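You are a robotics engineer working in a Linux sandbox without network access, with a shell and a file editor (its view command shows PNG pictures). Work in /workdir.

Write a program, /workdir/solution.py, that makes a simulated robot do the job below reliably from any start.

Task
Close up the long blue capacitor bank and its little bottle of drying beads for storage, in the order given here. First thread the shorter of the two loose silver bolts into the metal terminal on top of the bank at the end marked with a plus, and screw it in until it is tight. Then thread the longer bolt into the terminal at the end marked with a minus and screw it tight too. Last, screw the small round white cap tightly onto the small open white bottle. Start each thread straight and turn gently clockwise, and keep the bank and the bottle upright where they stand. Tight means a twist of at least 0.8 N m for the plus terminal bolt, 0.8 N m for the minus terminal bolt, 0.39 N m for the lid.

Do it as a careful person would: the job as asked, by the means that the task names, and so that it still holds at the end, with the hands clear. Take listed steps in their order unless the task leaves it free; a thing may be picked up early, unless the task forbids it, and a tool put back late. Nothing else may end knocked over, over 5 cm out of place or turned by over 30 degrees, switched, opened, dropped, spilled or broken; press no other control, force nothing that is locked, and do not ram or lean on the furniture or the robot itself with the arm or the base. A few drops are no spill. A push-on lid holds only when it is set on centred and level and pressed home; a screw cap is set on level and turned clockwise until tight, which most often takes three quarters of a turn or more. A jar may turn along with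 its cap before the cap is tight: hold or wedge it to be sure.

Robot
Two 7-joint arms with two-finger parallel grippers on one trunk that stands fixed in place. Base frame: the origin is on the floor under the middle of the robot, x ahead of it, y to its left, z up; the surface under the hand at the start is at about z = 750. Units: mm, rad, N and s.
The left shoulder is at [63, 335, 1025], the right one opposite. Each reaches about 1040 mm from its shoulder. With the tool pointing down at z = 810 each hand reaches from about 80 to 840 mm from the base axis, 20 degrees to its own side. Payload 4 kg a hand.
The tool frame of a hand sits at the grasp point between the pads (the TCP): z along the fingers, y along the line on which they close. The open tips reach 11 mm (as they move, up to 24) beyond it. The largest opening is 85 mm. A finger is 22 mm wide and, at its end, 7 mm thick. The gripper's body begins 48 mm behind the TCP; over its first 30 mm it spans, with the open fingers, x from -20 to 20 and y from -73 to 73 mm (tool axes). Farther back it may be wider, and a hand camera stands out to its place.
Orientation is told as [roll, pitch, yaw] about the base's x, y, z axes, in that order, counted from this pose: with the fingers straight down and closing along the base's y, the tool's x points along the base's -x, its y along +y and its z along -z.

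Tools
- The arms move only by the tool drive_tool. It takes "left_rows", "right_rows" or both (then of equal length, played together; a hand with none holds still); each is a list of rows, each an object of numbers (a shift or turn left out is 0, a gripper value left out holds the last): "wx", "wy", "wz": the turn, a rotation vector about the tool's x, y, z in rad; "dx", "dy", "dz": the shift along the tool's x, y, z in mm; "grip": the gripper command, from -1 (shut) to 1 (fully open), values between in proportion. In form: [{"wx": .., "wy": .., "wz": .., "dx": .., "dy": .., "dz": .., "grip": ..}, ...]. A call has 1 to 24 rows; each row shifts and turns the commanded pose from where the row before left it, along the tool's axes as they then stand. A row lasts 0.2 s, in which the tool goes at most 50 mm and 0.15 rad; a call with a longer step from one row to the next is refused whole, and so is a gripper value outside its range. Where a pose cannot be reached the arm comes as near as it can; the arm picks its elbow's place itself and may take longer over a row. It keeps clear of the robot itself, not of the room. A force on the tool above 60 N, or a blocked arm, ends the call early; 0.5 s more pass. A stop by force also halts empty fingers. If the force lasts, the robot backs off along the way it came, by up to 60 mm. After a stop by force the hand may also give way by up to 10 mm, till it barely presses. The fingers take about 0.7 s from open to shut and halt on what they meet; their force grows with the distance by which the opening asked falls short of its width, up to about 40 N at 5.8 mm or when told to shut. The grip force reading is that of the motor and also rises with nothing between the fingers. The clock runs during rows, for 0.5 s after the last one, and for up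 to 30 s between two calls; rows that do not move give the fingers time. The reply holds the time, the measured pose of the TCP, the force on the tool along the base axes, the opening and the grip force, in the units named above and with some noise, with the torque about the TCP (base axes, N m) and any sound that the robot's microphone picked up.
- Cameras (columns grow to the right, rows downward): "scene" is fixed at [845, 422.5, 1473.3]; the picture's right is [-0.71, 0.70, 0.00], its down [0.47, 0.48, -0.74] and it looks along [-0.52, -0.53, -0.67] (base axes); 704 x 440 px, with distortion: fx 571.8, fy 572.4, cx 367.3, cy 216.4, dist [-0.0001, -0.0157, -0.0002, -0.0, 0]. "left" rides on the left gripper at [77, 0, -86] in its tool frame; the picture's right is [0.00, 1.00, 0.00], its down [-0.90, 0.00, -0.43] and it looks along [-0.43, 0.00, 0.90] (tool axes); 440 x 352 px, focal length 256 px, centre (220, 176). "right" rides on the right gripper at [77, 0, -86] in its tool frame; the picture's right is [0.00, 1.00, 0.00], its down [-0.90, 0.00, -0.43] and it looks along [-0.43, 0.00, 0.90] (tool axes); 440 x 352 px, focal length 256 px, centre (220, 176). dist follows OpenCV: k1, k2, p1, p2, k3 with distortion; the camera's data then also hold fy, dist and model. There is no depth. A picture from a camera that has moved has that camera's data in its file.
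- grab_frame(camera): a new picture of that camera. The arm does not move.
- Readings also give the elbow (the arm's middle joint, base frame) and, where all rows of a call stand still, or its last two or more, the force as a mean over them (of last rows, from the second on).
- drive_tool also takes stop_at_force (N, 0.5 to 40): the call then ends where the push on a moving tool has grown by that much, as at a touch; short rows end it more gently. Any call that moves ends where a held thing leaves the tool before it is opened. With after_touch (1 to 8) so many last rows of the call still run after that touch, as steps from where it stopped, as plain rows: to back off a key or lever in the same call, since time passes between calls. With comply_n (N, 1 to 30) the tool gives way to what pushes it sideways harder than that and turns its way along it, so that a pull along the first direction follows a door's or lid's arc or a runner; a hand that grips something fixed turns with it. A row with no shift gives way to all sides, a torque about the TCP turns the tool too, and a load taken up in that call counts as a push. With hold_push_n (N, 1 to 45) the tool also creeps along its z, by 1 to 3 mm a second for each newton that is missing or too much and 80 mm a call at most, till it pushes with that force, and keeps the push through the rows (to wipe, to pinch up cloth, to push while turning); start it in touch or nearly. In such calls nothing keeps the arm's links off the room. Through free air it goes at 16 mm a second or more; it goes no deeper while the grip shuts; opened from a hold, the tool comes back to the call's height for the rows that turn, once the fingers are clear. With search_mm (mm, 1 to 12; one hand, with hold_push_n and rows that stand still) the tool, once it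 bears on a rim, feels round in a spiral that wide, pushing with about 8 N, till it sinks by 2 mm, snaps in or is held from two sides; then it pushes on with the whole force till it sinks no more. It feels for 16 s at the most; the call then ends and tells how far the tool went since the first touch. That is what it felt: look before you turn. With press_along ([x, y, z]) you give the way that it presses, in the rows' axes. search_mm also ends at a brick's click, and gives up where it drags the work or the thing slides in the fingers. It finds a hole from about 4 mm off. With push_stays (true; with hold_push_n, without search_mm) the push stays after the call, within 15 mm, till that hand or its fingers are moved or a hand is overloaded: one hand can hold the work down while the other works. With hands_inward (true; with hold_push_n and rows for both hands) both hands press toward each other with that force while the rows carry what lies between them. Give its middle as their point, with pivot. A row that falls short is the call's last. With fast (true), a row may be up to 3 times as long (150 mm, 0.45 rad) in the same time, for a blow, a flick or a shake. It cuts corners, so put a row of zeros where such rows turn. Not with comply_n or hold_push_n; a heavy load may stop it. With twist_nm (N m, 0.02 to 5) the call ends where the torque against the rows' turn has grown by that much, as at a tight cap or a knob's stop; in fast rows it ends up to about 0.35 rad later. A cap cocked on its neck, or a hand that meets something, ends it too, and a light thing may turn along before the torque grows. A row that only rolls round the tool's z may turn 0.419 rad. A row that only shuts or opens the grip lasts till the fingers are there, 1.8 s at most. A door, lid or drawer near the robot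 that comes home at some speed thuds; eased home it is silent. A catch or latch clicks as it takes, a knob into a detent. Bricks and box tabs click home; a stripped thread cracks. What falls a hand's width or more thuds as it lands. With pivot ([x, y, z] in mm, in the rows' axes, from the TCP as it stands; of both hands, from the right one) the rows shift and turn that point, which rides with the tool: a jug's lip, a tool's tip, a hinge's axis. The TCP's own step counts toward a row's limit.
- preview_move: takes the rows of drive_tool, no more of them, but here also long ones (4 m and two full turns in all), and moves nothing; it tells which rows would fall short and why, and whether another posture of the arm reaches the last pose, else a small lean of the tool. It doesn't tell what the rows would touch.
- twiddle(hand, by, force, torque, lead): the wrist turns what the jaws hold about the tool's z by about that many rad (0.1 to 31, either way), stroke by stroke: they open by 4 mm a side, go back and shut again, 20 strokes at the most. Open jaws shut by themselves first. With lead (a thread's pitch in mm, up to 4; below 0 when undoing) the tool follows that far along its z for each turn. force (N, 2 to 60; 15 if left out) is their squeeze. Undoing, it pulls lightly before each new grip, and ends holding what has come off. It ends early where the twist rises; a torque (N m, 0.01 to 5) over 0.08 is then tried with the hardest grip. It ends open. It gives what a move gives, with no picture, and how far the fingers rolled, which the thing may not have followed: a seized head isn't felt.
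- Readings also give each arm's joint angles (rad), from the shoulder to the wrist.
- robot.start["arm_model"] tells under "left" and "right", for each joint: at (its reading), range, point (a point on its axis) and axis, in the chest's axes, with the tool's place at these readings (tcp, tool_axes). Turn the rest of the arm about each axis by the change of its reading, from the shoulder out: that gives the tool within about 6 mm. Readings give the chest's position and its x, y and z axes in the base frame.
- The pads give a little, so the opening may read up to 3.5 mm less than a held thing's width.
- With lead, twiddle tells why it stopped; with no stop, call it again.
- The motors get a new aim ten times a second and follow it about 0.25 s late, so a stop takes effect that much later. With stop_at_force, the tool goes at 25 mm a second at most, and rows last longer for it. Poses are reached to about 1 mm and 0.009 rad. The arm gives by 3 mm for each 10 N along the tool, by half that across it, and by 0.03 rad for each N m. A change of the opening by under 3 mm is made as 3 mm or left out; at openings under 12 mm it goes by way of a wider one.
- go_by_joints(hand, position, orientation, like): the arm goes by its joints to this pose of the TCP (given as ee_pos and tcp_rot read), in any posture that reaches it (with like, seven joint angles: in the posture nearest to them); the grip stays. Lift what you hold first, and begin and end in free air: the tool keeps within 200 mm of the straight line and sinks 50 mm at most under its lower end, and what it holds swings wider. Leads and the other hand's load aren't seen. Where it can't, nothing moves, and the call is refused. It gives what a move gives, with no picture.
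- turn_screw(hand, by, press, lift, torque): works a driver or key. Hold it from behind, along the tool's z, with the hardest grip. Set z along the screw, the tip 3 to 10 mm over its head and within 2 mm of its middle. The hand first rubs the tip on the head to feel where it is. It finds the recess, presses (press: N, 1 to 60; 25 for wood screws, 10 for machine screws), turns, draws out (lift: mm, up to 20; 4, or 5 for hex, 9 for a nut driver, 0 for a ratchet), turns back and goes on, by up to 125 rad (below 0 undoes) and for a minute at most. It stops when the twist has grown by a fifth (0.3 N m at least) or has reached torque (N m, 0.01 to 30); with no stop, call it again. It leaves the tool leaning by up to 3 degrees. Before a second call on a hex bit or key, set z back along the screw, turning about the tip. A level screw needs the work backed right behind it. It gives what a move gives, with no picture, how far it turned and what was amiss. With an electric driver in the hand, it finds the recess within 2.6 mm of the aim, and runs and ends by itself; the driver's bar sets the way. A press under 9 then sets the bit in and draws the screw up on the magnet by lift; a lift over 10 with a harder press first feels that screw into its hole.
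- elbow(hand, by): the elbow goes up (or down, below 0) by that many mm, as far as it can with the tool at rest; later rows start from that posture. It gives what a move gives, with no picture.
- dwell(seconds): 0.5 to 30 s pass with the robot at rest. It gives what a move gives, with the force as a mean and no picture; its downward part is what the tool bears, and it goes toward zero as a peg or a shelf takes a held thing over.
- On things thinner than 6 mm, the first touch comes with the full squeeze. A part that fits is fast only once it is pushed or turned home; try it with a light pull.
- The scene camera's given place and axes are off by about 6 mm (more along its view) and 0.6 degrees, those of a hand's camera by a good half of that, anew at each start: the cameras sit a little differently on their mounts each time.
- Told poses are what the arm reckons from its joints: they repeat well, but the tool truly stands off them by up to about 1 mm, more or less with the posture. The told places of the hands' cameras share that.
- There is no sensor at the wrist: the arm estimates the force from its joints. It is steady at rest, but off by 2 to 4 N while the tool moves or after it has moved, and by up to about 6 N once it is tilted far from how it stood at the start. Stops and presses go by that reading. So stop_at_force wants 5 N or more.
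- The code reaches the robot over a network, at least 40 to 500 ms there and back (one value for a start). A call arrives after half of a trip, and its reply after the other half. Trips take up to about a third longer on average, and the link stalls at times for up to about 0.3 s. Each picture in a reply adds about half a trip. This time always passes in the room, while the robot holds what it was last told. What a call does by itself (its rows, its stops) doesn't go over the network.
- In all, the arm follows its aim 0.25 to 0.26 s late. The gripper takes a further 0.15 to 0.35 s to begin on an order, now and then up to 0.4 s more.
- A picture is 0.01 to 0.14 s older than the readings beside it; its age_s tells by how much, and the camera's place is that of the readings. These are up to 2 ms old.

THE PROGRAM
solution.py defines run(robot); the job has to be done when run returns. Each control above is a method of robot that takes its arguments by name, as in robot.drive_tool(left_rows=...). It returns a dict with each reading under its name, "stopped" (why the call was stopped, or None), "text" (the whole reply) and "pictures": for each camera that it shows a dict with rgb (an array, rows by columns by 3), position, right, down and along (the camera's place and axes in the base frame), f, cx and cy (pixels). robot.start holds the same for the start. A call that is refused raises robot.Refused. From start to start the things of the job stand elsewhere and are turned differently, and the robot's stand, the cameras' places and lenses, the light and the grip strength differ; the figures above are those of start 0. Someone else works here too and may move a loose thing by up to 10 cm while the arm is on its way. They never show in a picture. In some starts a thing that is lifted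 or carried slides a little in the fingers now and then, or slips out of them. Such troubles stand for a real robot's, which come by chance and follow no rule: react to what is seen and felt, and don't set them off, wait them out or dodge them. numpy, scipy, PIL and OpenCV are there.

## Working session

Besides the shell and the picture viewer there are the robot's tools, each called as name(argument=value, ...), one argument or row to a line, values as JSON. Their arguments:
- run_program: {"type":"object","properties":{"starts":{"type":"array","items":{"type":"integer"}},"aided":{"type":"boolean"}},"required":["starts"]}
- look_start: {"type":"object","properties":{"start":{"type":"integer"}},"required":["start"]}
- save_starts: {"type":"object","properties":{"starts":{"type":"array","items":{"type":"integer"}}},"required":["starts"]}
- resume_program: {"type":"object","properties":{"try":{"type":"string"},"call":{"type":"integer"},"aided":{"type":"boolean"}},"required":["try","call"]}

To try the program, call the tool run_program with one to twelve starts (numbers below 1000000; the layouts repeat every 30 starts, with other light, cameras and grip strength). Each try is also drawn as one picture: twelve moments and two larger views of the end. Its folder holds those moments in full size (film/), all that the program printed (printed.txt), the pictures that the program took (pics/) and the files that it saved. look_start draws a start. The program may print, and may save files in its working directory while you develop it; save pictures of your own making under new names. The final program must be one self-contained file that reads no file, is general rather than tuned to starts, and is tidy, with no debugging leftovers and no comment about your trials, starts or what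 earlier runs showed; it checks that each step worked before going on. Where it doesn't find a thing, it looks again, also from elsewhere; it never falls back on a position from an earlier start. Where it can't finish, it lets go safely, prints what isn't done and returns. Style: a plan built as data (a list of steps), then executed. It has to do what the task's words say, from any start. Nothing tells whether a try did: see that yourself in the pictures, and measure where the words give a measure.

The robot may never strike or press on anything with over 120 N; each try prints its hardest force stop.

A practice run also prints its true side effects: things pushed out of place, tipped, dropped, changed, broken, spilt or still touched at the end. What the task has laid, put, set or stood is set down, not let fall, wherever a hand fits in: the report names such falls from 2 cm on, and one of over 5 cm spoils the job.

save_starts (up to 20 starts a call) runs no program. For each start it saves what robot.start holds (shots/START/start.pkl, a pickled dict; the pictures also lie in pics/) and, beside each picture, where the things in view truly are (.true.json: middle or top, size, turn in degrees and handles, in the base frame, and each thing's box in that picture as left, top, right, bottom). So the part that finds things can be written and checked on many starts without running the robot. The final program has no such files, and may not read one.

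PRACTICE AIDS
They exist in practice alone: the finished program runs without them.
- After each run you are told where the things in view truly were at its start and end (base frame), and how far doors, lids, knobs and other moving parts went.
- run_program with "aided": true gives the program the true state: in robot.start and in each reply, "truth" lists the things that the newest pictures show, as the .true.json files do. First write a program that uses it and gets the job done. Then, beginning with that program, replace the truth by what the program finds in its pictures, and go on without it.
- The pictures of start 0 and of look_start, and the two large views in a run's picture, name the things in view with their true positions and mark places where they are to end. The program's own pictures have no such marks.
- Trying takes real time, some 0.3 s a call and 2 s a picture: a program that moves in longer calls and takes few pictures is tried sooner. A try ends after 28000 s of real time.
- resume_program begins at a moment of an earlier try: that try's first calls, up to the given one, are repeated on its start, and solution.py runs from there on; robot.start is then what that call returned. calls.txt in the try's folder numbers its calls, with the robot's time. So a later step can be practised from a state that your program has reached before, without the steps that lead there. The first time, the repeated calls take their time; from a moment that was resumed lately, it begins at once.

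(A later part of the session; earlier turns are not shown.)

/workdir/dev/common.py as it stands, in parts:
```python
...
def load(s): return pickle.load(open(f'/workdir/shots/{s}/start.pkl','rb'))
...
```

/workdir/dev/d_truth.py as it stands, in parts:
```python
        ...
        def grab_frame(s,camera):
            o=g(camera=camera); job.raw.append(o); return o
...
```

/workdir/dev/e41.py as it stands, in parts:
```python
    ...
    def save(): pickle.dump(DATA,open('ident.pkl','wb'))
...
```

```bash
cd /workdir/dev; wc -l p_*.py; grep -n "def \|^class " p_table.py p_job.py | cut -c1-170
```

```text
  267 p_arm.py
  186 p_find.py
   51 p_fit.py
   99 p_head.py
  540 p_job.py
  148 p_plan.py
  144 p_see.py
  228 p_table.py
 1663 total
p_table.py:3:class Table:
p_table.py:6:    def __init__(self, robot):
p_table.py:12:    def other(self, arm):
p_table.py:15:    def posts(self, without=()):
p_table.py:27:    def floor(self, start, end):
p_table.py:33:    def travel(self, arm, position, axes, **options):
p_table.py:42:    def park(self, arm):
p_table.py:48:    def views(self):
p_table.py:51:    def look(self, arm):
p_table.py:59:    def look_closely(self, point, slant, arm=None, low=False):
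p_table.py:78:    def survey(self):
p_table.py:94:    def find_cap(self):
p_table.py:108:    def calibrate(self, hand):
p_table.py:124:    def find_bank(self):
p_table.py:139:    def read_signs(self):
p_table.py:147:    def find_bottle(self):
p_table.py:156:    def bottle_at(self, place):
p_table.py:164:    def look_where_lost(self, name):
p_table.py:171:    def bolt_spots(self, views, bolt):
p_table.py:173:        def ranked(points, z, search):
p_table.py:182:    def vacant(self, foot):
p_table.py:191:    def find_bolt(self, bolt):
p_table.py:202:    def bolt_at(self, bolt, foot, upright):
p_table.py:219:    def find_clutter(self):
p_job.py:3:def peak(twists):
p_job.py:8:def ring(radius):
p_job.py:12:def held_swing(arm, view, forward):
p_job.py:20:class Job(Table):
p_job.py:23:    def __init__(self, robot):
p_job.py:27:    def carrier(self):
p_job.py:30:    def reach(self, arm, name, *how):
p_job.py:35:    def pick(self, name, locate, width, hanging, reach):
p_job.py:52:    def put_back(self, arm):
p_job.py:61:    def bolt_moves(self, bolt, arm, posts):
p_job.py:76:    def bolt_pulls(self, bolt, arm, posts):
p_job.py:78:        def room(goal):
p_job.py:89:    def best_way(self, bolt, ways):
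p_job.py:94:    def stand_bolt(self, bolt):
p_job.py:109:    def come_down(self, arm, way, opening):
p_job.py:118:    def draw_out(self, bolt):
p_job.py:133:    def carry_over(self, arm, bolt, taking, placing, upright):
p_job.py:157:    def bolt_leans(self, bolt, terminal):
p_job.py:163:    def pick_bolt(self, bolt, terminal):
p_job.py:176:        def locate(view, guess, search):
p_job.py:187:    def bolt_stroke(self, arm, hole):
p_job.py:198:    def start_bolt(self, bolt, terminal):
p_job.py:227:    def thread_holds(self, arm):
p_job.py:239:    def run_down(self, bolt, terminal):
p_job.py:261:    def take_stance(self, point, without, ways, liking=np.ones_like):
p_job.py:281:    def bring_turner(self, opening):
p_job.py:290:    def leave_stance(self):
p_job.py:305:    def turn_stepwise(self, centres, gauge, steps, enough=np.inf):
p_job.py:315:    def tighten_bolt(self, bolt, terminal):
p_job.py:340:    def twist_washer(self, centres, hold):
p_job.py:344:        def sweep(enough=np.inf):
p_job.py:362:    def pick_cap(self):
p_job.py:375:    def over_bottle(self, arm):
p_job.py:378:    def set_cap(self):
p_job.py:411:    def bottle_askew(self, angle):
p_job.py:415:    def hold_bottle(self):
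p_job.py:417:        def liking(angle):
p_job.py:435:    def screw_cap(self):
p_job.py:440:        def gauge():
p_job.py:443:        def regrip():
p_job.py:462:    def square_bottle(self):
p_job.py:473:    def back_off(self):
p_job.py:520:def run(robot):
```

```bash
cd /workdir/dev; sed -n 1,200p p_job.py; sed -n 470,540p p_job.py
```

```text
def peak(twists):
    """The greatest mean of three readings in a row."""
    return np.convolve(twists, np.ones(3) / 3).max()


def ring(radius):
    return list(radius * heading(np.arange(6) * np.pi / 3))


def held_swing(arm, view, forward):
    """The turn by which the bolt in a hand has left the upright; forward is the camera's side of it."""
    span = BOLT_SPAN[arm.load.name]
    swing = bolt_swing(view, arm.position + arm.axes @ arm.load.centre + span * UP, span + 0.8, forward)  #D
    say("  swing", np.degrees(swing @ np.cross(forward, UP)), np.degrees(swing @ forward))  #D
    return bolt_swing(view, arm.position + arm.axes @ arm.load.centre + span * UP, span + 0.8, forward)


class Job(Table):
    """The work of the hands."""

    def __init__(self, robot):
        super().__init__(robot)
        self.stance, self.lean, self.to_turn = None, None, {}

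    def carrier(self):
        return next(arm for arm in self.arms if arm.load)

    def reach(self, arm, name, *how):
        """The best way for an arm to reach down to a thing; a way that comes near the clutter counts for less."""
        clear, close = (reach_down(arm, self.posts(without), self.places[name], *how) for without in ([name], [name, "clutter"]))
        return max(clear, close._replace(merit=0.1 * close.merit), key=by_score)

    def pick(self, name, locate, width, hanging, reach):
        """Take a thing from above; locate(view, guess, search) tells where it is, twice on the way down."""
        arm, axes, place = reach.arm, reach.axes, self.places[name]
        say("  pick", name, arm.name, reach.merit, "angle", np.degrees(bearing(axes[:, 0])), reach.depth)  #D
        self.park(self.other(arm))
        arm.grip(width + 17)
        self.travel(arm, place + reach.offset + (reach.depth + 47) * UP, axes, within=1.5)
        place = locate(arm.view(), place, 14)
        arm.move(place + reach.offset + (reach.depth + 15) * UP, axes, within=0.5)
        self.places[name] = place = locate(arm.view(), place, 4)
        arm.move(place + reach.offset, axes, step=5, within=0.5, stop_at_force=10)
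        arm.take(name, width)
        st(arm, "  gripped")  #D
        arm.load = Load(name, width, hanging, (self.places.pop(name), axes), (place - arm.position) @ arm.axes, np.eye(3))
        arm.rise(25)
        arm.check_load()

    def put_back(self, arm):
        place, axes = arm.load.origin
        axes = axes @ arm.load.righting
        with contextlib.suppress(Setback):
            self.travel(arm, place + 22 * UP - axes @ arm.load.centre, axes)
        for _ in range(8):
            if arm.feel_down(36):
                return

    def bolt_moves(self, bolt, arm, posts):
        """Merit, pick and set-down of the ways to bring a lying bolt home: upright, or lying so that it can be tipped up next."""
        axis, home, round_about = self.lying[bolt], self.homes[bolt], np.arange(24) * np.pi / 12
        washer = at_height(self.places[bolt] - (BOLT_LENGTH[bolt] / 2 - WASHER_UP) * axis, TABLE + WASHER_RADIUS)
        for slant, side in [(0.62, 1), (0.42, 1), (0.0, 1), (0.0, -1)]:
            dip = slant + np.arcsin(axis[2])
            centre = [4, 0, FINGERTIP - 7 * (1 - np.sin(slant)) / np.cos(slant)] - BOLT_SPAN[bolt] * UP @ pointing(0.0, dip)
            taking = slanted_reach(arm, posts, washer, centre * [side, 1, 1], bearing(side * axis), QUARTER + slant)
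            if slant:
                placing = slanted_reach(arm, posts, home, centre, round_about, dip)
            else:
                handy = slanted_reach(arm, posts, at_height(home, washer[2]), centre, round_about, QUARTER + 0.62)
                placing = slanted_reach(arm, posts, handy.point, centre * [side, 1, 1], bearing(side * handy.axes[:, 0]), QUARTER)
            yield (slant + 0.03) * taking.merit * placing.merit, arm, taking, placing, slant > 0

    def bolt_pulls(self, bolt, arm, posts):
        """Merit, start and end of the ways to slide a lying bolt into the open, with the hand leaning off the bank's wall."""
        def room(goal):
            path = np.pad(np.linspace(middle, goal, 4), [(0, 0), (0, 1)])[:, None]
            return clearance(path, posts, table=False).clip(max=100).sum() * self.first_bare[table_cells(goal, 60)].mean()

        middle, away = at_height(self.places[bolt], TABLE + 10), off_line(self.places[bolt], self.places["plus"], self.places["minus"])
        goal = max(middle + 75 * heading(np.arange(12) * np.pi / 6), key=room)
        for aside, dip in itertools.product((0.0, -0.6, 0.6), (0.75, 1.0, 1.25)):
            start, end = (slanted_reach(arm, posts, point, [-3, 0, FINGERTIP - 3], bearing(-away) + aside, dip, 80.0)
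                          for point in (middle, goal))
            yield np.cos(aside) * start.merit * end.merit, arm, start, end

    def best_way(self, bolt, ways):
        """The best of both arms' ways to handle a lying bolt; those that come near the clutter are the last resort."""
        return max([(liking * merit, *way) for ignored, liking in [([bolt], 1.0), ([bolt, "clutter"], 0.02)] for arm in self.arms
                    for merit, *way in ways(bolt, arm, self.posts(ignored) + TRUNK)], key=by_score)

    def stand_bolt(self, bolt):
        """Stand a bolt that has fallen over where it stood at first."""
        for _ in range(5):
            if bolt not in self.lying:
                return
            merit, arm, taking, placing, upright = self.best_way(bolt, self.bolt_moves)
            say("  stand", merit, arm.name, upright, taking.point, np.degrees(bearing(self.lying[bolt])), taking.joints, placing.joints, np.degrees(bearing(placing.axes[:, 0])))  #D
            if merit:
                self.carry_over(arm, bolt, taking, placing, upright)
            else:
                placing, upright = self.draw_out(bolt), False
            if not self.bolt_at(bolt, at_height(placing.point, TABLE), upright):
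                raise Setback(f"the {bolt} did not stay as it was set down")
        raise Setback(f"the {bolt} cannot be stood up")

    def come_down(self, arm, way, opening):
        self.park(self.other(arm))
        self.park(arm)
        arm.grip(opening)
        if not arm.swing_above(way):
            raise OutOfReach(f"the {arm.name} arm cannot take the planned posture")
        arm.move(way.position - 40 * way.axes[:, 2], way.axes, within=0.7, stop_at_force=15)
        arm.move(way.position, way.axes, step=5, within=0.5, stop_at_force=10)

    def draw_out(self, bolt):
        """Pinch a bolt that lies too near other things, however it comes to hand, and slide it clear; gives the pose at the end."""
        merit, arm, start, end = self.best_way(bolt, self.bolt_pulls)
        say("  draw", merit, arm.name, start.point, end.point, start.joints)  #D
        if not merit:
            raise Setback(f"there is no room to take the lying {bolt}")
        self.come_down(arm, start, 80.0)
        del self.places[bolt]
        arm.grip(0)
        st(arm, "  pinched")  #D
        arm.move(end.position + 2 * UP, end.axes, step=10, stop_at_force=15)
        arm.grip(80.0)
        arm.withdraw()
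        return end

    def carry_over(self, arm, bolt, taking, placing, upright):
        """Take a bolt in one posture of the arm and set it down in another."""
        width = 2 * FLANGE_RADIUS
        self.come_down(arm, taking, width + 17)
        arm.take(bolt, width)
        st(arm, "  gripped")  #D
        del self.places[bolt]
        arm.load = Load(bolt, width, 60.0, (placing.point, placing.axes), (taking.point - arm.position) @ arm.axes, np.eye(3))
        arm.rise(25)
        arm.check_load()
        tr(self, arm.name, "terminal bolt")  #D
        arm.move(at_height(arm.position, SWING_HEIGHT))
        arm.swing_above(placing)
        arm.check_load()
        if upright:
            self.travel(arm, placing.position + 60 * UP, placing.axes)
            arm.load.allow_for(held_swing(arm, arm.view(), -heading(arm.angle)), arm.axes)
        tr(self, arm.name, "terminal bolt")  #D
        self.put_back(arm)
        st(arm, "  set down")  #D
        arm.let_go()
        tr(self, arm.name, "terminal bolt")  #D
        arm.withdraw()

    def bolt_leans(self, bolt, terminal):
        found = [way for way in leans(self.arms, self.places[terminal] + (BOLT_LENGTH[bolt] + 12) * UP) if way[0] > 0]
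        if not found:
            raise Hopeless(f"the {terminal} terminal is out of reach")
        return found

    def pick_bolt(self, bolt, terminal):
        """Take a bolt by the flange under its head, well down the pads, leaning where reach or room call for it."""
        if bolt in self.mounted:
            return
        length = BOLT_LENGTH[bolt]
        flange = length - FLANGE_DOWN
        ways = [(merit * liking * reach.merit, reach, lean) for merit, arm, lean in self.bolt_leans(bolt, terminal)
                for depth, liking in GRIP_DEPTHS for reach in [self.reach(arm, bolt, flange - WASHER_UP, depth, lean.dip, 34)]]
        merit, reach, self.lean = max(ways, key=by_score)
        if not merit:
            raise Setback(f"there is no room to take the {bolt}")
        views = self.look_closely(self.places[bolt] - WASHER_UP * UP, SLANT, reach.arm)

        def locate(view, guess, search):
            _, foot, _ = bolt_match(views, guess - WASHER_UP * UP, length, search=search)
            score, seen, _ = bolt_match([view], foot, length, search=search)
            say("  locate", foot, score, seen - foot, [(c - foot)[:2].round(1).tolist() + [round(float(q), 2)] for v in views + [view] for c, q in [fit_outline(v, foot + WASHER_UP * UP, 4, WASHER_RADIUS)]])  #D
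            washer, quality = fit_outline(view, foot + WASHER_UP * UP, search, WASHER_RADIUS)
            if not (score > 0.12 and apart(seen, foot) < 4 or quality > 0.55 and apart(washer, foot) < 2):
                raise Setback(f"the {bolt} is not where it was")
            return foot + WASHER_UP * UP

        self.pick(bolt, locate, 2 * FLANGE_RADIUS, flange, reach)

    def bolt_stroke(self, arm, hole):
        """First bearing, tool axes and length of a stroke that turns the held bolt, upright, on its hole."""
        ways = []
        for stroke in (self.lean.stroke, QUARTER):
            for aside in np.arange(-3, 4) * 0.55:
                angles = arm.facing(hole) + aside + stroke * np.linspace(0.5, -0.5, 5)
                axes = pointing(angles, self.lean.dip) @ arm.load.righting
                ease = arm.ease(hole + (arm.hanging + 12) * UP - FINGERTIP * axes[..., 2], axes).min()
                ways.append((ease * stroke * (1 - 0.3 * abs(aside)) * (abs(aside) + stroke / 2 < 2.7), angles[0], axes[0], stroke))
        return max(ways, key=by_score)[1:]

    def start_bolt(self, bolt, terminal):
        """Stand the bolt on its hole, make sure by touch and sight that it is straight, and turn it until it catches."""
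        if bolt in self.mounted:
            stance.turner.drive(stance.turner.rows_about(self.places["bottle"], turned, step=0.05) + [{}])
        say("  bottle turned", np.degrees(turned), yaws(self, stance.turner)[3:])  #D

    def back_off(self):
        """After a setback: put back what is carried, let go, and bring both hands clear."""
        for arm in self.arms:
            if arm.still_holds():
                with contextlib.suppress(Setback):
                    self.put_back(arm)
            if arm.load:
                self.lost[arm.load.name] = arm.position
            arm.let_go()
        if self.stance:
            with contextlib.suppress(Setback):
                self.leave_stance()
        for arm in sorted(self.arms, key=lambda arm: arm.position[2], reverse=True):
            with contextlib.suppress(Setback):
                self.park(arm)


Step = collections.namedtuple("Step", "stage words action things", defaults=[()])

PLAN = [
    Step("search", "look over the table", Job.survey),
    Step("search", "find the cap", Job.find_cap),
    Step("left camera", "calibrate the left camera", Job.calibrate, ("left",)),
    Step("right camera", "calibrate the right camera", Job.calibrate, ("right",)),
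    Step("search", "find the bank", Job.find_bank),
    Step("signs", "read the signs on the bank", Job.read_signs),
    Step("search", "find the bottle", Job.find_bottle),
    Step("search", "find the long bolt", Job.find_bolt, ("long bolt",)),
    Step("search", "find the short bolt", Job.find_bolt, ("short bolt",)),
    Step("search", "note what else is on the table", Job.find_clutter),
    Step("search", "stand the short bolt up if it lies", Job.stand_bolt, ("short bolt",)),
    Step("search", "stand the long bolt up if it lies", Job.stand_bolt, ("long bolt",)),
    Step("plus", "pick up the short bolt", Job.pick_bolt, ("short bolt", "plus")),
    Step("plus", "thread the short bolt into the plus terminal", Job.start_bolt, ("short bolt", "plus")),
    Step("plus", "screw the short bolt in", Job.run_down, ("short bolt", "plus")),
    Step("plus", "tighten the short bolt", Job.tighten_bolt, ("short bolt", "plus")),
    Step("minus", "pick up the long bolt", Job.pick_bolt, ("long bolt", "minus")),
    Step("minus", "thread the long bolt into the minus terminal", Job.start_bolt, ("long bolt", "minus")),
    Step("minus", "screw the long bolt in", Job.run_down, ("long bolt", "minus")),
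    Step("minus", "tighten the long bolt", Job.tighten_bolt, ("long bolt", "minus")),
    Step("cap", "pick up the cap", Job.pick_cap),
    Step("cap", "set the cap on the bottle", Job.set_cap),
    Step("cap", "take hold of the bottle", Job.hold_bottle),
    Step("cap", "screw the cap tight", Job.screw_cap),
]


def run(robot):
    """Work through the plan; a setback calls for a new search and for the steps of its own stage again."""
    job, done, setbacks = Job(robot), set(), collections.Counter()
    hook(job, robot)  #D
    while len(done) < len(PLAN):
        step = next(step for step in PLAN if step not in done)
        say("STEP", job.link.readings["t"], step.words)  #D
        try:
            step.action(job, *step.things)
            done.add(step)
        except Setback as trouble:
            print(f"Could not {step.words}: {trouble}.")
            say("SETBACK", trouble)  #D
            job.back_off()
            setbacks[step] += 1
            if setbacks[step] == TRIES or isinstance(trouble, Hopeless):
                left = [other.words for other in PLAN[PLAN.index(step):] if other not in done]
                print(f"Not done: {'; '.join(left)}.")
                return
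            done -= {other for other in PLAN if other.stage in ("search", step.stage)}
    print("Both bolts and the cap are screwed on.")
```

```bash
cd /workdir; python - <<'E'
from PIL import Image, ImageDraw
import json
d='runs/076_start350/pics/'
names=['531_right','560_right','579_right','585_right','588_right','592_right','613_right','615_right','651_right']
W,H=440,352
im=Image.new('RGB',(W*3,H*3))
for i,n in enumerate(names):
    a=Image.open(d+n+'.png').convert('RGB'); ImageDraw.Draw(a).text((4,4),n,fill=(255,255,0)); im.paste(a,((i%3)*W,(i//3)*H))
    j=json.load(open(d+n+'.json')); print(n,{k:j[k] for k in j if k in('position','along','t')})
im.save('/tmp/m350.png')
E
```

```text
531_right {'position': [489.4, 30.3, 935.5], 'along': [-0.3227, -0.278, -0.9047]}
560_right {'position': [560.3, -408.0, 1156.7], 'along': [-0.3723, 0.2071, -0.9047]}
579_right {'position': [717.6, -395.6, 1108.3], 'along': [-0.2652, 0.3351, -0.9041]}
585_right {'position': [402.5, -426.2, 1109.3], 'along': [0.0592, 0.423, -0.9042]}
588_right {'position': [454.9, -60.4, 966.3], 'along': [-0.0602, -0.4227, -0.9043]}
592_right {'position': [441.6, -146.4, 966.7], 'along': [0.0534, 0.4231, -0.9045]}
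613_right {'position': [441.8, -61.2, 966.9], 'along': [-0.0558, -0.426, -0.903]}
615_right {'position': [428.9, -146.5, 966.1], 'along': [0.0547, 0.4274, -0.9024]}
651_right {'position': [585.9, -269.3, 1156.6], 'along': [-0.3933, -0.1651, -0.9046]}
```

View /tmp/m350.png

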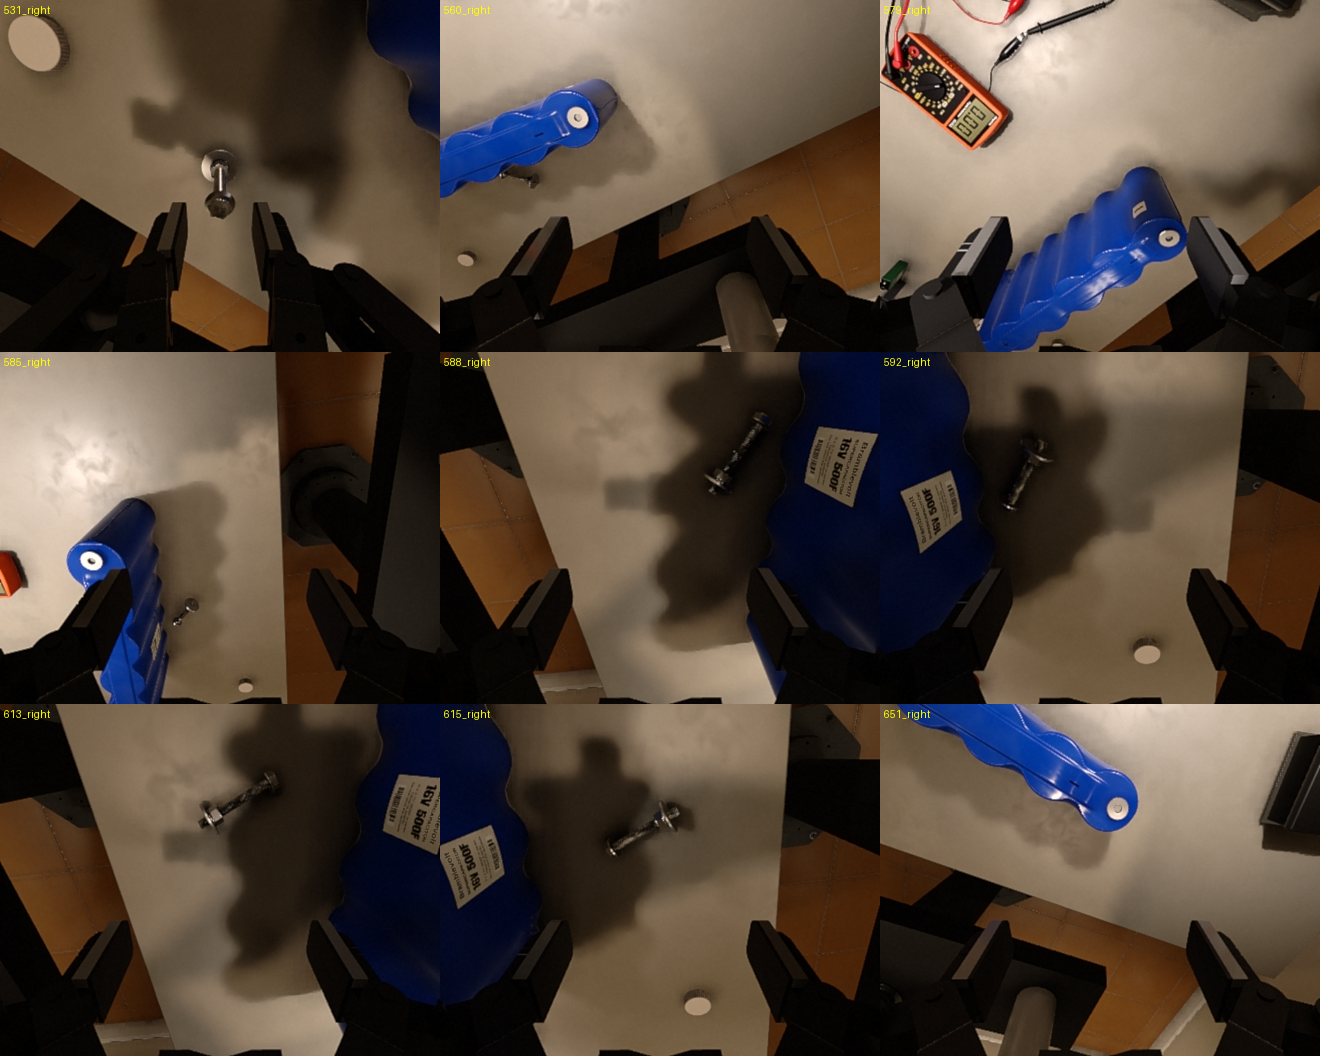

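```bash
cd /workdir; sed -n 562,586p runs/076_start350/calls.txt | tr '\n' ';'; echo; cat dev/p_arm.py
```

```text
562 1537.9 s grab_frame;563 1549.5 s drive_tool;564 1553.5 s drive_tool;565 1554.8 s drive_tool;566 1557.1 s drive_tool;567 1564.9 s go_by_joints;568 1575.8 s drive_tool;569 1577.1 s drive_tool;570 1580.0 s drive_tool;571 1581.2 s drive_tool;572 1582.5 s drive_tool;573 1583.9 s drive_tool;574 1585.8 s drive_tool;575 1587.5 s drive_tool;576 1590.2 s drive_tool;577 1601.4 s go_by_joints;578 1603.2 s drive_tool;579 1607.3 s drive_tool;580 1611.0 s go_by_joints;581 1612.9 s drive_tool;582 1614.6 s drive_tool;583 1615.0 s grab_frame;584 1618.6 s drive_tool;585 1619.0 s grab_frame;586 1622.6 s drive_tool;

BODY_BALLS = np.array(
    [(0, 51, -62, 17), (0, -51, -62, 17), (0, 0, -62, 20), (0, 0, -125, 42), (80, 0, -100, 24), (0, 0, -175, 46), (55, 0, -160, 30)]
    + [(43 * np.cos(t), 43 * np.sin(t), -92, 11) for t in np.arange(12) * np.pi / 6])
JOINT_FREEDOM = np.array([1, 1, 0.1, 1, 1, 1, 1])


def off_line(points, start, end):
    """Level offset of points from the line between start and end."""
    along, offset = np.subtract(end, start)[:2], points[..., :2] - start[:2]
    return offset - np.clip(offset @ along / (along @ along + 1e-9), 0, 1)[..., None] * along


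def beside(points, start, end):
    return np.linalg.norm(off_line(points, start, end), axis=-1)


def clearance(balls, posts, table=True):
    """Least gap between balls (x, y, z, radius) and upright posts and walls or the table."""
    gap = balls[..., 2] - (TABLE if table else -np.inf)
    for start, end, radius, top in posts:
        out, above = beside(balls, start, end) - radius, balls[..., 2] - top
        gap = np.minimum(gap, np.where((out > 0) & (above > 0), np.hypot(out, above), np.maximum(out, above)))
    return (gap - balls[..., 3]).min(-1)


def hand_balls(position, axes, opening):
    """Balls that fill the hand: first four for the fingers, then the body with its camera."""
    fingers = [(0, side * (opening / 2 + out), z, 11) for side in (1, -1) for out, z in [(-2, 8), (19, -23)]]
    balls = np.r_[fingers, BODY_BALLS]
    centres = position[..., None, :] + balls[:, :3] @ np.swapaxes(axes, -1, -2)
    return np.concatenate([centres, np.broadcast_to(balls[:, 3:], centres.shape[:-1] + (1,))], -1)


def roll_pitch_yaw(axes):
    return Rotation.from_matrix(axes @ np.diag([-1.0, 1.0, -1.0])).as_euler("xyz").tolist()


def row(shift=(0, 0, 0), rotation=(0, 0, 0)):
    return dict(zip(("dx", "dy", "dz", "wx", "wy", "wz"), map(float, (*shift, *rotation))))


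def grip_row(opening):
    return {"grip": float(np.clip(opening / 42.5 - 1, -1, 1))}


class Link:
    """The line to the robot, with the newest readings."""

    def __init__(self, robot):
        self.robot, self.readings = robot, robot.start

    def call(self, tool, **arguments):
        try:
            self.readings = getattr(self.robot, tool)(**arguments)
        except self.robot.Refused as reason:
            raise Setback(f"the robot refused: {reason}") from reason
        return self.readings

    def drive(self, rows, **options):
        """Play rows ({arm: rows}); tells whether the call was stopped early."""
        count = max(map(len, rows.values()))
        for first in range(0, count, 24):
            part = {f"{arm.name}_rows": (own + [{}] * (count - len(own)))[first:first + 24] for arm, own in rows.items()}
            if self.call("drive_tool", **part, **options)["stopped"]:
                return True
        return False


class Arm:
    """One arm with its joint model, its gripper and its camera."""

    def __init__(self, link, name):
        self.link, self.name, self.camera_error, self.load = link, name, np.zeros(6), None
        start = link.robot.start
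        model, chest, axes = start["arm_model"][name], np.array(start["chest position"]), np.array(start["chest axes"])
        self.rest, self.limits = np.array(model["at"]), np.array(model["range"]).T
        self.pivots, self.hinges = np.array(model["point"]) @ axes + chest, np.array(model["axis"]) @ axes
        self.rest_tcp, self.rest_axes = np.array(model["tcp"]) @ axes + chest, rigid(np.array(model["tool_axes"]) @ axes).T
        self.shoulder, self.spin = self.pivots[1], np.sign(self.hinges[6] @ self.rest_axes[:, 2])
        berth = np.array([480.0, 1.75 * self.shoulder[1], SWING_HEIGHT])
        self.berth = berth, pointing(self.facing(berth))

    def read(self, what):
        return np.array(self.link.readings[f"{self.name}_{what}"], float)

    @property
    def position(self):
        return self.read("ee_pos")

    @property
    def axes(self):
        return Rotation.from_euler("xyz", self.read("tcp_rot")).as_matrix() @ np.diag([-1.0, 1.0, -1.0])

    @property
    def opening(self):
        return float(self.read("opening"))

    @property
    def hanging(self):
        """How far a held thing may reach below the fingertips, should it slide."""
        return self.load.hanging if self.load else 0.0

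    def still_holds(self):
        return self.load is not None and self.opening > self.load.width - 5

    def check_load(self):
        if self.load and not self.still_holds():
            raise Setback(f"the {self.load.name} slipped from the fingers")

    def view(self):
        return View(self.link.robot.grab_frame(camera=self.name)["pictures"][self.name], self.camera_error)

    @property
    def angle(self):
        """The bearing of the camera's side of the hand."""
        return bearing(np.cross(self.axes[:, 1], -UP))

    def twist(self, point):
        """The clockwise torque that the hand puts on what it holds, about the upright line through point."""
        return self.read("wrist_torque")[2] + np.cross(self.position - point, self.read("contact_force"))[2] / 1000

    def facing(self, point):
        return bearing(point - self.shoulder)

    def ease(self, position, axes):
        """Zero for a pose out of reach, else about one: less if the arm has to stretch or fold far."""
        stretch = np.linalg.norm(position - WRIST_BACK * axes[..., 2] - self.shoulder, axis=-1)
        return ramp(stretch, STRETCH[0], 300) * (stretch < STRETCH[1]) * (1 - 0.1 * ramp(stretch, 450, STRETCH[1]))

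    def frames(self, joints):
        """TCP, tool axes, joint pivots and joint hinges for each row of joint angles."""
        rotation, shift, pivots, hinges = np.eye(3)[None], np.zeros((len(joints), 3)), [], []
        for pivot, hinge, angles in zip(self.pivots, self.hinges, (joints - self.rest).T):
            pivots.append(rotation @ pivot + shift)
            rotation = rotation @ turn(np.outer(angles, hinge))
            hinges.append(rotation @ hinge)
            shift = pivots[-1] - rotation @ pivot
        return rotation @ self.rest_tcp + shift, rotation @ self.rest_axes, np.stack(pivots, 1), np.stack(hinges, 1)

    def solve(self, positions, axes, joints, rounds=40):
        """Joint angles that reach the poses from the given ones, and which of them do."""
        for _ in range(rounds):
            tcp, tool, pivots, hinges = self.frames(joints)
            error = np.c_[(positions - tcp) / 400, turn_of(axes @ np.swapaxes(tool, 1, 2))]
            moves = np.concatenate([np.cross(hinges, tcp[:, None] - pivots) / 400, hinges], -1) * JOINT_FREEDOM[:, None]
            step = (moves @ np.linalg.solve(np.swapaxes(moves, 1, 2) @ moves + 0.002 * np.eye(6), error[..., None]))[..., 0]
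            step /= np.maximum(abs(step).max(1, keepdims=True) / 0.4, 1)
            joints = np.clip(joints + step * JOINT_FREEDOM, self.limits[0] + 0.04, self.limits[1] - 0.04)
        return joints, abs(error).max(1) < 0.004

    def follow(self, poses, scatter):
        """Joint angles along a series of poses, sought from a raised elbow, and which series are reached."""
        position, axes = poses[0]
        joints = scatter + [0, 0.6, 0, 1.6, 0, 0.6, 0]
        facing = self.facing(position - WRIST_BACK * axes[..., 2])
        joints[:, 0] -= self.spin * facing
        joints[:, 6] -= self.spin * wrap(bearing(np.cross(axes[..., 1], -UP)) - facing)
        series, reached = [], True
        for pose in poses:
            joints, there = self.solve(*pose, joints)
            reached = reached & there & (abs(joints - series[-1]).max(1) < 1.8 if series else True)
            series.append(joints)
        return series, reached

    def slack(self, series):
        return np.min([np.minimum(joints - self.limits[0], self.limits[1] - joints).min(1) for joints in series], 0)

    def link_balls(self, joints):
        """Balls that fill the upper arm, the forearm and the wrist."""
        pivots = self.frames(joints)[2]
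        centres = np.stack([pivots[:, i] + share * (pivots[:, j] - pivots[:, i])
                            for i, j, count in ((1, 3, 6), (3, 5, 5), (5, 6, 3)) for share in np.arange(count) / count][3:], 1)
        return np.concatenate([centres, np.full(centres.shape[:-1] + (1,), 50.0)], -1)

    def rows_to(self, position, axes, step=40.0):
        """Rows for a straight move; the wrist rolls the way that its last joint allows."""
        start, now = self.position, self.axes
        change = now.T @ axes
        roll = np.arctan2(change[1, 0] - change[0, 1], change[0, 0] + change[1, 1])
        swing = turn_of(change @ turn(-roll * UP))
        last = self.read("joint angles")[6] + self.spin * (roll - now[2, 2] * wrap(self.facing(position) - self.facing(start)))
        roll += self.spin * (wrap(last) - last)
        count = int(max(np.linalg.norm(position - start) / step, np.hypot(roll, np.linalg.norm(swing)) / 0.14)) + 1
        path = [now @ turn(swing * i / count) @ turn(roll * UP * i / count) for i in range(count + 1)]
        return [row(a.T @ (position - start) / count, turn_of(a.T @ b)) for a, b in zip(path, path[1:])]

    def rows_about(self, point, angle, sink=0.0, step=0.14):
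        """Rows that turn the tool clockwise about the upright line through point."""
        count = int(abs(angle) / step) + 1
        offset = self.position - point
        shift = turn(-angle / count * UP) @ offset - offset - sink / count * UP
        return [row(shift @ self.axes, -angle / count * UP @ self.axes)] * count

    def drive(self, rows, **options):
        return self.link.drive({self: rows}, **options)

    def turn_about(self, point, angle, sink=0.0, **options):
        """Turn clockwise about the upright line through point; gives how far the hand got."""
        before = self.angle
        self.drive(self.rows_about(point, angle, sink), **options)
        return wrap(before - self.angle - angle / 2) + angle / 2

    def move(self, position, axes=None, step=40.0, within=None, **options):
        """Go straight to a pose; with within, correct until the TCP is that near."""
        axes = self.axes if axes is None else axes
        for _ in range(4):
            if self.drive(self.rows_to(position, axes, step) + [{}], **options):
                raise Setback(f"the {self.name} hand was {self.link.readings['stopped']}")
            miss = np.linalg.norm(self.position - position)
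            if miss < (within or 4.0):
                break
        if miss > 8:
            raise OutOfReach(f"the {self.name} hand cannot reach {np.round(position)}")

    def feel_down(self, most, force=5.0):
        """Go down until the fingertips, or what they hold, meet something; tells whether they did."""
        self.check_load()
        count = min(int(most), 24)
        touched = self.drive([row(-most / count * UP @ self.axes)] * count, stop_at_force=force)
        self.check_load()
        return touched

    def touch_down(self, most):
        if not self.feel_down(most):
            raise Setback(f"the {self.name} hand met nothing on its way down")

    def rise(self, height):
        count = int(height / 10) + 1
        self.drive([row(height / count * UP @ self.axes)] * count + [{}])

    def grip(self, opening):
        self.drive([grip_row(opening), {}, {}])
        return self.opening

    def take(self, what, width, tolerance=2.5):
        if abs(self.grip(0) - width) > tolerance:
            raise Setback(f"the {self.name} hand missed the {what}")

    def let_go(self):
        held, self.load = self.load, None
        if held or self.read("grasp_force") > 5 or self.opening < 5:
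            self.grip(self.opening + 14)

    def swing_to(self, position, axes, joints):
        """Change over to a planned posture in free air; tells whether the robot did."""
        try:
            self.link.call("go_by_joints", hand=self.name, position=position.tolist(),
                           orientation=roll_pitch_yaw(axes), like=joints.tolist())
        except Setback:
            return False
        return np.linalg.norm(self.position - position) < 15

    def swing_above(self, way):
        return self.swing_to(at_height(way.position, SWING_HEIGHT), way.axes, way.joints)

    def swing_upright(self, position, axes):
        """Go to a pose in free air with the elbow raised, where all joints have room."""
        joints = self.follow([(position[None], axes[None])], np.zeros((1, 7)))[0][0][0]
        if abs(joints - self.read("joint angles")).max() < 0.9 or not self.swing_to(position, axes, joints):
            self.move(position, axes)

    def withdraw(self):
        """Back out along the fingers, go up, and return to the berth."""
        self.move(self.position - 40 * self.axes[:, 2])
        self.move(at_height(self.position, SWING_HEIGHT))
        self.swing_upright(*self.berth)
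```

```bash
cd /workdir/dev; cat p_plan.py; cat mk.sh; ls; cat e69.py | head -40
```

```text
@dataclasses.dataclass
class Load:
    """A thing in the fingers: its centre is told in the tool's axes, and righting turns these so that it hangs upright."""

    name: str
    width: float
    hanging: float
    origin: tuple
    centre: np.ndarray
    righting: np.ndarray

    def allow_for(self, swing, axes):
        """Note a held bolt's swing about its flange, seen with the tool at axes; tells whether it was enough to matter."""
        if np.linalg.norm(swing) < 0.05:
            return False
        self.centre = self.centre + BOLT_SPAN[self.name] * (UP - turn(swing) @ UP) @ axes
        self.righting = self.righting @ turn(-swing @ axes)
        return True


Reach = collections.namedtuple("Reach", "merit arm offset axes depth")
Slant = collections.namedtuple("Slant", "merit point joints position axes")
Lean = collections.namedtuple("Lean", "dip stroke favour")
Hold = collections.namedtuple("Hold", "dip past low swing opening passing")
Turning = collections.namedtuple("Turning", "first stroke dip favour")
Stance = collections.namedtuple("Stance", "merit holder turner hold angle joints turning gateway")

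HAND_COLUMN = np.array([(0, 0, 0, 40), (0, 0, 100, 105), (0, 0, 200, 70), (0, 0, WRIST_BACK, 60)])
LEANS = [Lean(QUARTER, np.pi, 1.0)] + [Lean(QUARTER - lean, 2 * np.pi / 3, 0.9 - 0.5 * lean) for lean in (0.15, 0.3, 0.45, 0.6)]
GRIP_DEPTHS = [(24.0, 1.0), (16.0, 0.5), (8.0, 0.2)]
WASHER_HOLDS = [(Hold(dip=np.radians(10), past=6.0, low=BANK_TOP + 1, swing=swing, opening=40.0, passing=TABLE + 200), liking)
                for swing, liking in [(0.46, 1.0), (0.37, 0.2), (0.25, 0.04)]]
BOTTLE_HOLD = Hold(dip=np.radians(10), past=10.0, low=TABLE + 27, swing=0.0, opening=51.0, passing=TABLE + 230)
WASHER_WAYS = [(hold, [Turning(first, hold.swing, dip, favour * liking) for first in (QUARTER, -QUARTER)
                       for dip, favour in [(QUARTER, 1.0), (QUARTER - 0.1, 0.5)]]) for hold, liking in WASHER_HOLDS]
CAP_TURNINGS = [Turning(first, stroke, QUARTER, favour * (1 - 0.1 * abs(first - stroke / 2)))
                for stroke, favour in [(QUARTER, 1.0), (QUARTER / 2, 0.6)]
                for first in np.linspace(stroke - 2.2, 2.2, 9)]


def side_pose(point, angle, hold, back=0.0, lift=0.0):
    """Pose of a nearly level hand whose lowest pad corner lies a little past the axis at point."""
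    axes = pointing(angle, hold.dip)
    corner = at_height(point, hold.low + lift) + (hold.past - back) * heading(angle)
    return corner - axes @ [-PAD_HALF_WIDTH, 0, FINGERTIP], axes


def tips_at(point, angle, dip=QUARTER):
    """Pose of a hand from above whose shut fingertips are at point."""
    axes = pointing(angle, dip)
    return point - FINGERTIP * axes[..., 2], axes


def gap_between(balls, others):
    offsets = balls[..., :, None, :3] - others[..., None, :, :3]
    return (np.linalg.norm(offsets, axis=-1) - balls[..., :, None, 3] - others[..., None, :, 3]).min((-1, -2))


def reach_down(arm, posts, place, rise, depth, dip, opening):
    """The roomiest way to bring the pads, to a depth, round a point that is rise above place, with place in sight."""
    aside = np.radians(np.arange(-150, 151, 10))
    axes = pointing(arm.facing(place) + aside, dip)
    offsets = rise * UP + (depth - FINGERTIP) * axes[..., 2]
    room = clearance(hand_balls(place + offsets, axes, opening), posts, table=False)
    sight_line = place + np.linspace(0, 1, 9)[:, None] * (offsets + axes @ CAMERA + (depth + 15) * UP)[:, None]
    in_sight = clearance(np.pad(sight_line, [(0, 0), (0, 0), (0, 1)]), posts, table=False)
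    merits = ramp(room, 0, 15) * ramp(in_sight, 4, 14) * (1 - 0.05 * abs(aside)) * (1 + 0.1 * ramp(room, 15, 40))
    merits *= arm.ease(place + offsets, axes) * arm.ease(at_height(place, TABLE + 230), axes)
    best = merits.argmax()
    return Reach(merits[best], arm, offsets[best], axes[best], depth)


def leans(arms, point):
    """Merit, arm and lean of each way to turn something from above with the fingertips at point."""
    return [(lean.favour * arm.ease(*tips_at(point, arm.facing(point) + np.array([0, lean.stroke / 2]), lean.dip)).min(), arm, lean)
            for arm in arms for lean in LEANS]


def gateway(turner, point, angle, height, obstacles):
    """Merit and place of the better spot beside the holding hand by which the upper one comes and goes."""
    found = []
    for side in (QUARTER, -QUARTER):
        place = at_height(point + 130 * heading(angle + side), height)
        path = np.pad(np.linspace(turner.berth[0], place, 12), [(0, 0), (0, 1)])
        gap = gap_between(np.vstack(path[:, None] + HAND_COLUMN), obstacles)
        found.append((ramp(gap, 0, 30) * turner.ease(place, pointing(0.0)) * (1 - apart(place, turner.berth[0]) / 1e4), place))
    return max(found, key=by_score)


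def postures(arm, posts, poses, opening, resting=0):
    """Merit of each series of poses from a posture of its own; then that posture, and balls for the arm and the hand."""
    scatter = np.random.default_rng(0).uniform(-1, 1, (len(poses[0][0]), 7)) * [0.6, 0.3, 1.2, 0.2, 2.5, 1.5, 2.5]
    joints, reached = arm.follow(poses, scatter)
    links = np.stack([arm.link_balls(posture) for posture in joints], 1)
    hands = np.stack([hand_balls(*pose, opening) for pose in poses], 1)
    merits = np.clip([reached, clearance(hands[..., resting:, :], posts, table=False).min(1) / 8,
                      clearance(links, posts).min(1) / 50, arm.slack(joints) / 0.4,
                      ramp(arm.frames(joints[2])[2][:, 3, 2], TABLE + 150, TABLE + 450)], 0, 1).prod(0)
    return merits, joints[0], links, hands


def slanted_reach(arm, posts, point, held, angles, dip, opening=36.0):
    """The best way to bring a point that is told in the tool's axes as held down to point, at a dip and at one of the bearings."""
    axes = pointing(np.resize(angles, 120 + 10 * np.size(angles)), dip)
    position = point - axes @ held
    poses = [(position + (SWING_HEIGHT - position[0, 2]) * UP, axes), (position - 40 * axes[..., 2], axes), (position, axes)]
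    merits, joints, _, _ = postures(arm, posts, poses, opening)
    best = merits.argmax()
    return Slant(merits[best], point, joints[best], position[best], axes[best])


def side_holds(holder, posts, point, hold):
    """Merit, bearing and first posture of each way to hold from the side, with balls for its arm and hand."""
    angles = np.repeat(np.arange(60) * np.pi / 30, 12)
    poses = [side_pose(point, angles, hold, BACK_OFF, SWING_HEIGHT - hold.low), side_pose(point, angles, hold, BACK_OFF),
             side_pose(point, angles, hold), side_pose(point, angles - hold.swing, hold)]
    merits, joints, links, hands = postures(holder, posts, poses, hold.opening, resting=4 if hold.low > BANK_TOP else 0)
    best = (np.argsort(-merits.reshape(60, -1), 1)[:, :3] + 12 * np.arange(60)[:, None]).ravel()
    return [(merits[i], angles[i], joints[i], links[i, 2:], hands[i, 2]) for i in best if merits[i] > 0.01]


def top_holds(turner, posts, point, dip):
    """Merit of reaching point from above at each of 60 bearings, with balls for the arm and the hand."""
    bearings = np.arange(60) * np.pi / 30
    pose = tips_at(np.tile(point, (60, 1)), bearings, dip)
    (joints,), reached = turner.follow([pose], np.zeros((60, 7)))
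    hands, links = hand_balls(*pose, 40.0), turner.link_balls(joints)
    room = clearance(hands[:, 4 if point[2] > BANK_TOP else 0:], posts, table=False)
    reached = reached * turner.ease(at_height(point, max(point[2], TABLE + 160)), pose[1])
    return reached * ramp(abs(wrap(bearings - turner.facing(point))), 3.0, 2.0) * ramp(room, 0, 8), links, hands


def stances(arms, posts, point, hold, turnings, liking=np.ones_like):
    """Ways for one hand to hold from the side while the other turns from above at point, best first."""
    found = []
    for holder, turner in (arms, arms[::-1]):
        above = {dip: top_holds(turner, posts, point, dip) for dip in {turning.dip for turning in turnings}}
        for merit, angle, joints, links, hand in side_holds(holder, posts, point, hold):
            passage, spot = gateway(turner, point, angle, hold.passing, np.vstack([*links, hand, [*(point + 45 * UP), 20]]))
            for turning in turnings:
                ease, upper_links, upper_hand = above[turning.dip]
                swept = np.rint((angle + turning.first - np.linspace(0, turning.stroke, 9)) * 30 / np.pi).astype(int) % 60
                upper = np.r_[upper_links[swept[4]], upper_hand[swept[4]]]
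                between = min(gap_between(links, upper).min(), gap_between(hand, upper_links[swept[4]]))
                total = merit * passage * turning.favour * ease[swept].min() * ramp(between, 0, 70) * liking(angle)
                found.append(Stance(total, holder, turner, hold, angle, joints, turning, spot))
    return sorted((stance for stance in found if stance.merit > 0.002), key=lambda stance: -stance.merit)
#!/bin/bash
cd /workdir/dev; cat p_head.py p_see.py p_fit.py p_find.py p_arm.py p_plan.py p_table.py p_job.py d_truth.py "$@" > ../solution.py
bak
bak2
bak3
bak4
bak5
bak6
bak7
bak8
base0.py
bot.pkl
ch1.py
ch2.py
ch3.py
common.py
d_truth.py
e1.py
e10.py
e11.py
e12.py
e13.py
e14.py
e2.py
e20.py
e21.py
e22.py
e23.py
e24.py
e25.py
e3.py
e30.py
e31.py
e32.py
e33.py
e4.py
e40.py
e41.py
e42.py
e43.py
e44.py
e48.py
e5.py
e50.py
e51.py
e6.py
e60.py
e61.py
e62.py
e63.py
e64.py
e65.py
e66.py
e67.py
e68.py
e69.py
e7.py
e8.py
e9.py
ed.py
final.sh
held.pkl
ident.py
kin0.py
kk.sh
lib.py
lying.pkl
m1.py
m2.py
mk.sh
mkbot.py
mkheld.py
mont.py
old_job.py
old_job2.py
p_arm.py
p_find.py
p_fit.py
p_head.py
p_job.py
p_plan.py
p_see.py
p_table.py
pv.py
sc0.png
sc12.png
sc18.png
sc24.png
sc6.png
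sumry.sh
t.png
t1.py
t10.py
t11.py
t12.py
t13.py
t14.py
t15.py
t16.py
t17.py
t18.py
t19.py
t2.py
t20.py
t21.py
t22.py
t23.py
t24.py
t25.py
t26.py
t27.py
t28.py
t29.py
t3.py
t30.py
t31.py
t32.py
t33.py
t34.py
t35.py
t36.py
t4.py
t40.py
t41.py
t42.py
t43.py
t44.py
t45.py
t46.py
t5.py
t50.py
t51.py
t6.py
t7.py
t8.py
t9.py
tw.py
tw2.py
tw3.py
v40.py
v41.py
v42.py
v46.py
v48.py
v51.py
vis0.py

def run(robot):
    job=Job(robot); hook(job,robot)
    holder,turner=sorted(job.arms,key=lambda a:abs(a.axes[2,2]))
    hold=WASHER_HOLDS[0][0]
    ct=at_height(turner.position,SEAT_Z)
    ch=at_height(holder.position+holder.axes@[-PAD_HALF_WIDTH,0,FINGERTIP]-hold.past*heading(holder.angle),SEAT_Z)
    C={holder:ch,turner:ct}; A={a:a.angle for a in C}; P={a:a.position for a in C}
    def back():
        job.link.drive({a:[grip_row(40),{},{}] for a in C})
        job.link.drive({a:a.rows_about(C[a],wrap(a.angle-A[a]))+[{}] for a in C})
    for i in range(3):
        job.link.drive({a:[grip_row(0),{},{}] for a in C}); job.link.drive({a:a.rows_about(C[a],0.44,step=0.03) for a in C}); back()
    for grip,l0,n in ((0,0.48,16),(40,0.08,8)):
        level={a:l0 for a in C}; L=[]
        for i in range(n):
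            job.link.drive({a:[grip_row(grip),{},{}] for a in C}); L.append([round(level[a]*100) for a in C])
            for a in C:
                s=a.drive(a.rows_about(C[a],0.07,step=0.012),twist_nm=level[a]); level[a]=max(0.02,level[a]+(0.03 if s else -0.03))
            back()
        print(grip,np.array(L).T.tolist(),np.mean(L[3:],0).round(),[(a.position-P[a]).round(1).tolist() for a in C])
```

```bash
cd /workdir/dev; cat d_truth.py; cat > e70.py <<'E'

def run(robot):
    s=robot.start
    print(s["stopped"])
    for k in s:
        if k.startswith(("left_","right_")): print(k,np.round(s[k],2).tolist())
    for c in ("scene","left","right"):
        r=robot.grab_frame(camera=c)
        print(c,[(t) for t in r.get("truth",[]) if "minus terminal bolt" in str(t)][:1])
E
./mk.sh e70.py
```

```text
import pickle
LOG=open('log.txt','w') if __name__!='lib' else None
def truth_places(job):
    T={}
    for t in job.link.robot.start.get('truth',[]): T[t['name']]=t
    for o in job.raw:
        for t in o.get('truth',[]): T[t['name']]=t
    b=T['supercapacitor bank']; u=heading(np.radians(b['yaw'])); c=np.array(b['centre'])
    job.places={'plus':at_height(c-159.2*u,893),'minus':at_height(c+166.8*u,893),'short bolt':at_height(T['plus terminal bolt']['centre'],759.3),'long bolt':at_height(T['minus terminal bolt']['centre'],759.3),'cap':at_height(T['lid']['centre'],762),'bottle':at_height(T['silica gel bottle']['centre'],814)}
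    return T
def hook(job,robot):
    job.raw=[]; g=robot.grab_frame
    class P:
        def __getattr__(s,k): return getattr(robot,k)
        def grab_frame(s,camera):
            o=g(camera=camera); job.raw.append(o); return o
    job.link.robot=P()
    c=job.link.call; f=open('trace.txt','w')
    def call(tool,**k):
        try: o=c(tool,**k)
        except Setback as e: print('REFUSED',tool,k if tool!='drive_tool' else '',str(e)[:400],file=f,flush=True); raise
        for h in ('left','right'):
            if h+'_rows' in k or k.get('hand')==h:
                print(o['t'],tool[:5],h[0],len(k.get(h+'_rows',[])),o[h+'_ee_pos'],np.round(np.degrees(o[h+'_tcp_rot'])).astype(int).tolist(),np.round(o[h+'_joint angles'],1).tolist(),'el',np.round(o[h+'_elbow']).astype(int).tolist(),'F',o[h+'_contact_force'],o[h+'_opening'],(o['stopped'] or '')[:90],extra(o) or '',file=f,flush=True)
        return o
    job.link.call=call
def st(arm,tag): say(tag,arm.position,'yaw',np.degrees(arm.read('tcp_rot')),'F',arm.read('contact_force'),'T',arm.read('wrist_torque'),arm.opening,(arm.link.readings['stopped'] or '')[:20], extra(arm.link.readings))
def extra(o): return [l for l in o['text'].split('\n') if l and not l.startswith(('stops so far','left_','right_','chest','t:','left joints allow','right joints allow','stopped'))]
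def tr(job,cam,*names):
    o=job.link.robot.grab_frame(camera=cam)
    for t in o.get('truth',[]):
        if any(n in t['name'] for n in names): say('      truth',t['name'],t['centre'],t.get('yaw'),t.get('tilt'))
def verbose(job,*arms):
    c=job.link.call
    def call(tool,**k):
        o=c(tool,**k)
        for a in arms: st(a,'    . '+a.name[0])
        return o
    job.link.call=call

def say(*a):
    print(*[np.round(x, 2).tolist() if isinstance(x, np.ndarray) else round(float(x), 2) if isinstance(x, float) else x for x in a], file=LOG, flush=True)
def yaws(job, arm):
    if 'truth' not in job.link.robot.start: return np.zeros(5)
    names=['plus terminal bolt','minus terminal bolt','supercapacitor bank','lid','silica gel bottle']
    T={t['name']:t for t in job.link.robot.grab_frame(camera=arm.name).get('truth',[])}
    return np.array([T[n]['yaw'] if n in T else np.nan for n in names])

SHOTS=[]
def keep(job,arm,label,**more):
    o=job.link.robot.grab_frame(camera=arm.name); p=dict(o['pictures'][arm.name])
    p['png']=cv2.imencode('.png',np.asarray(p.pop('rgb')))[1]
    T={t['name']:t for t in o.get('truth',[])}
    SHOTS.append(dict(label=label,picture=p,error=arm.camera_error,position=arm.position,axes=arm.axes,truth=T,arm=arm.name,centre=arm.load and arm.load.centre,**more))
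    pickle.dump(SHOTS,open('data.pkl','wb'))
    return T
```

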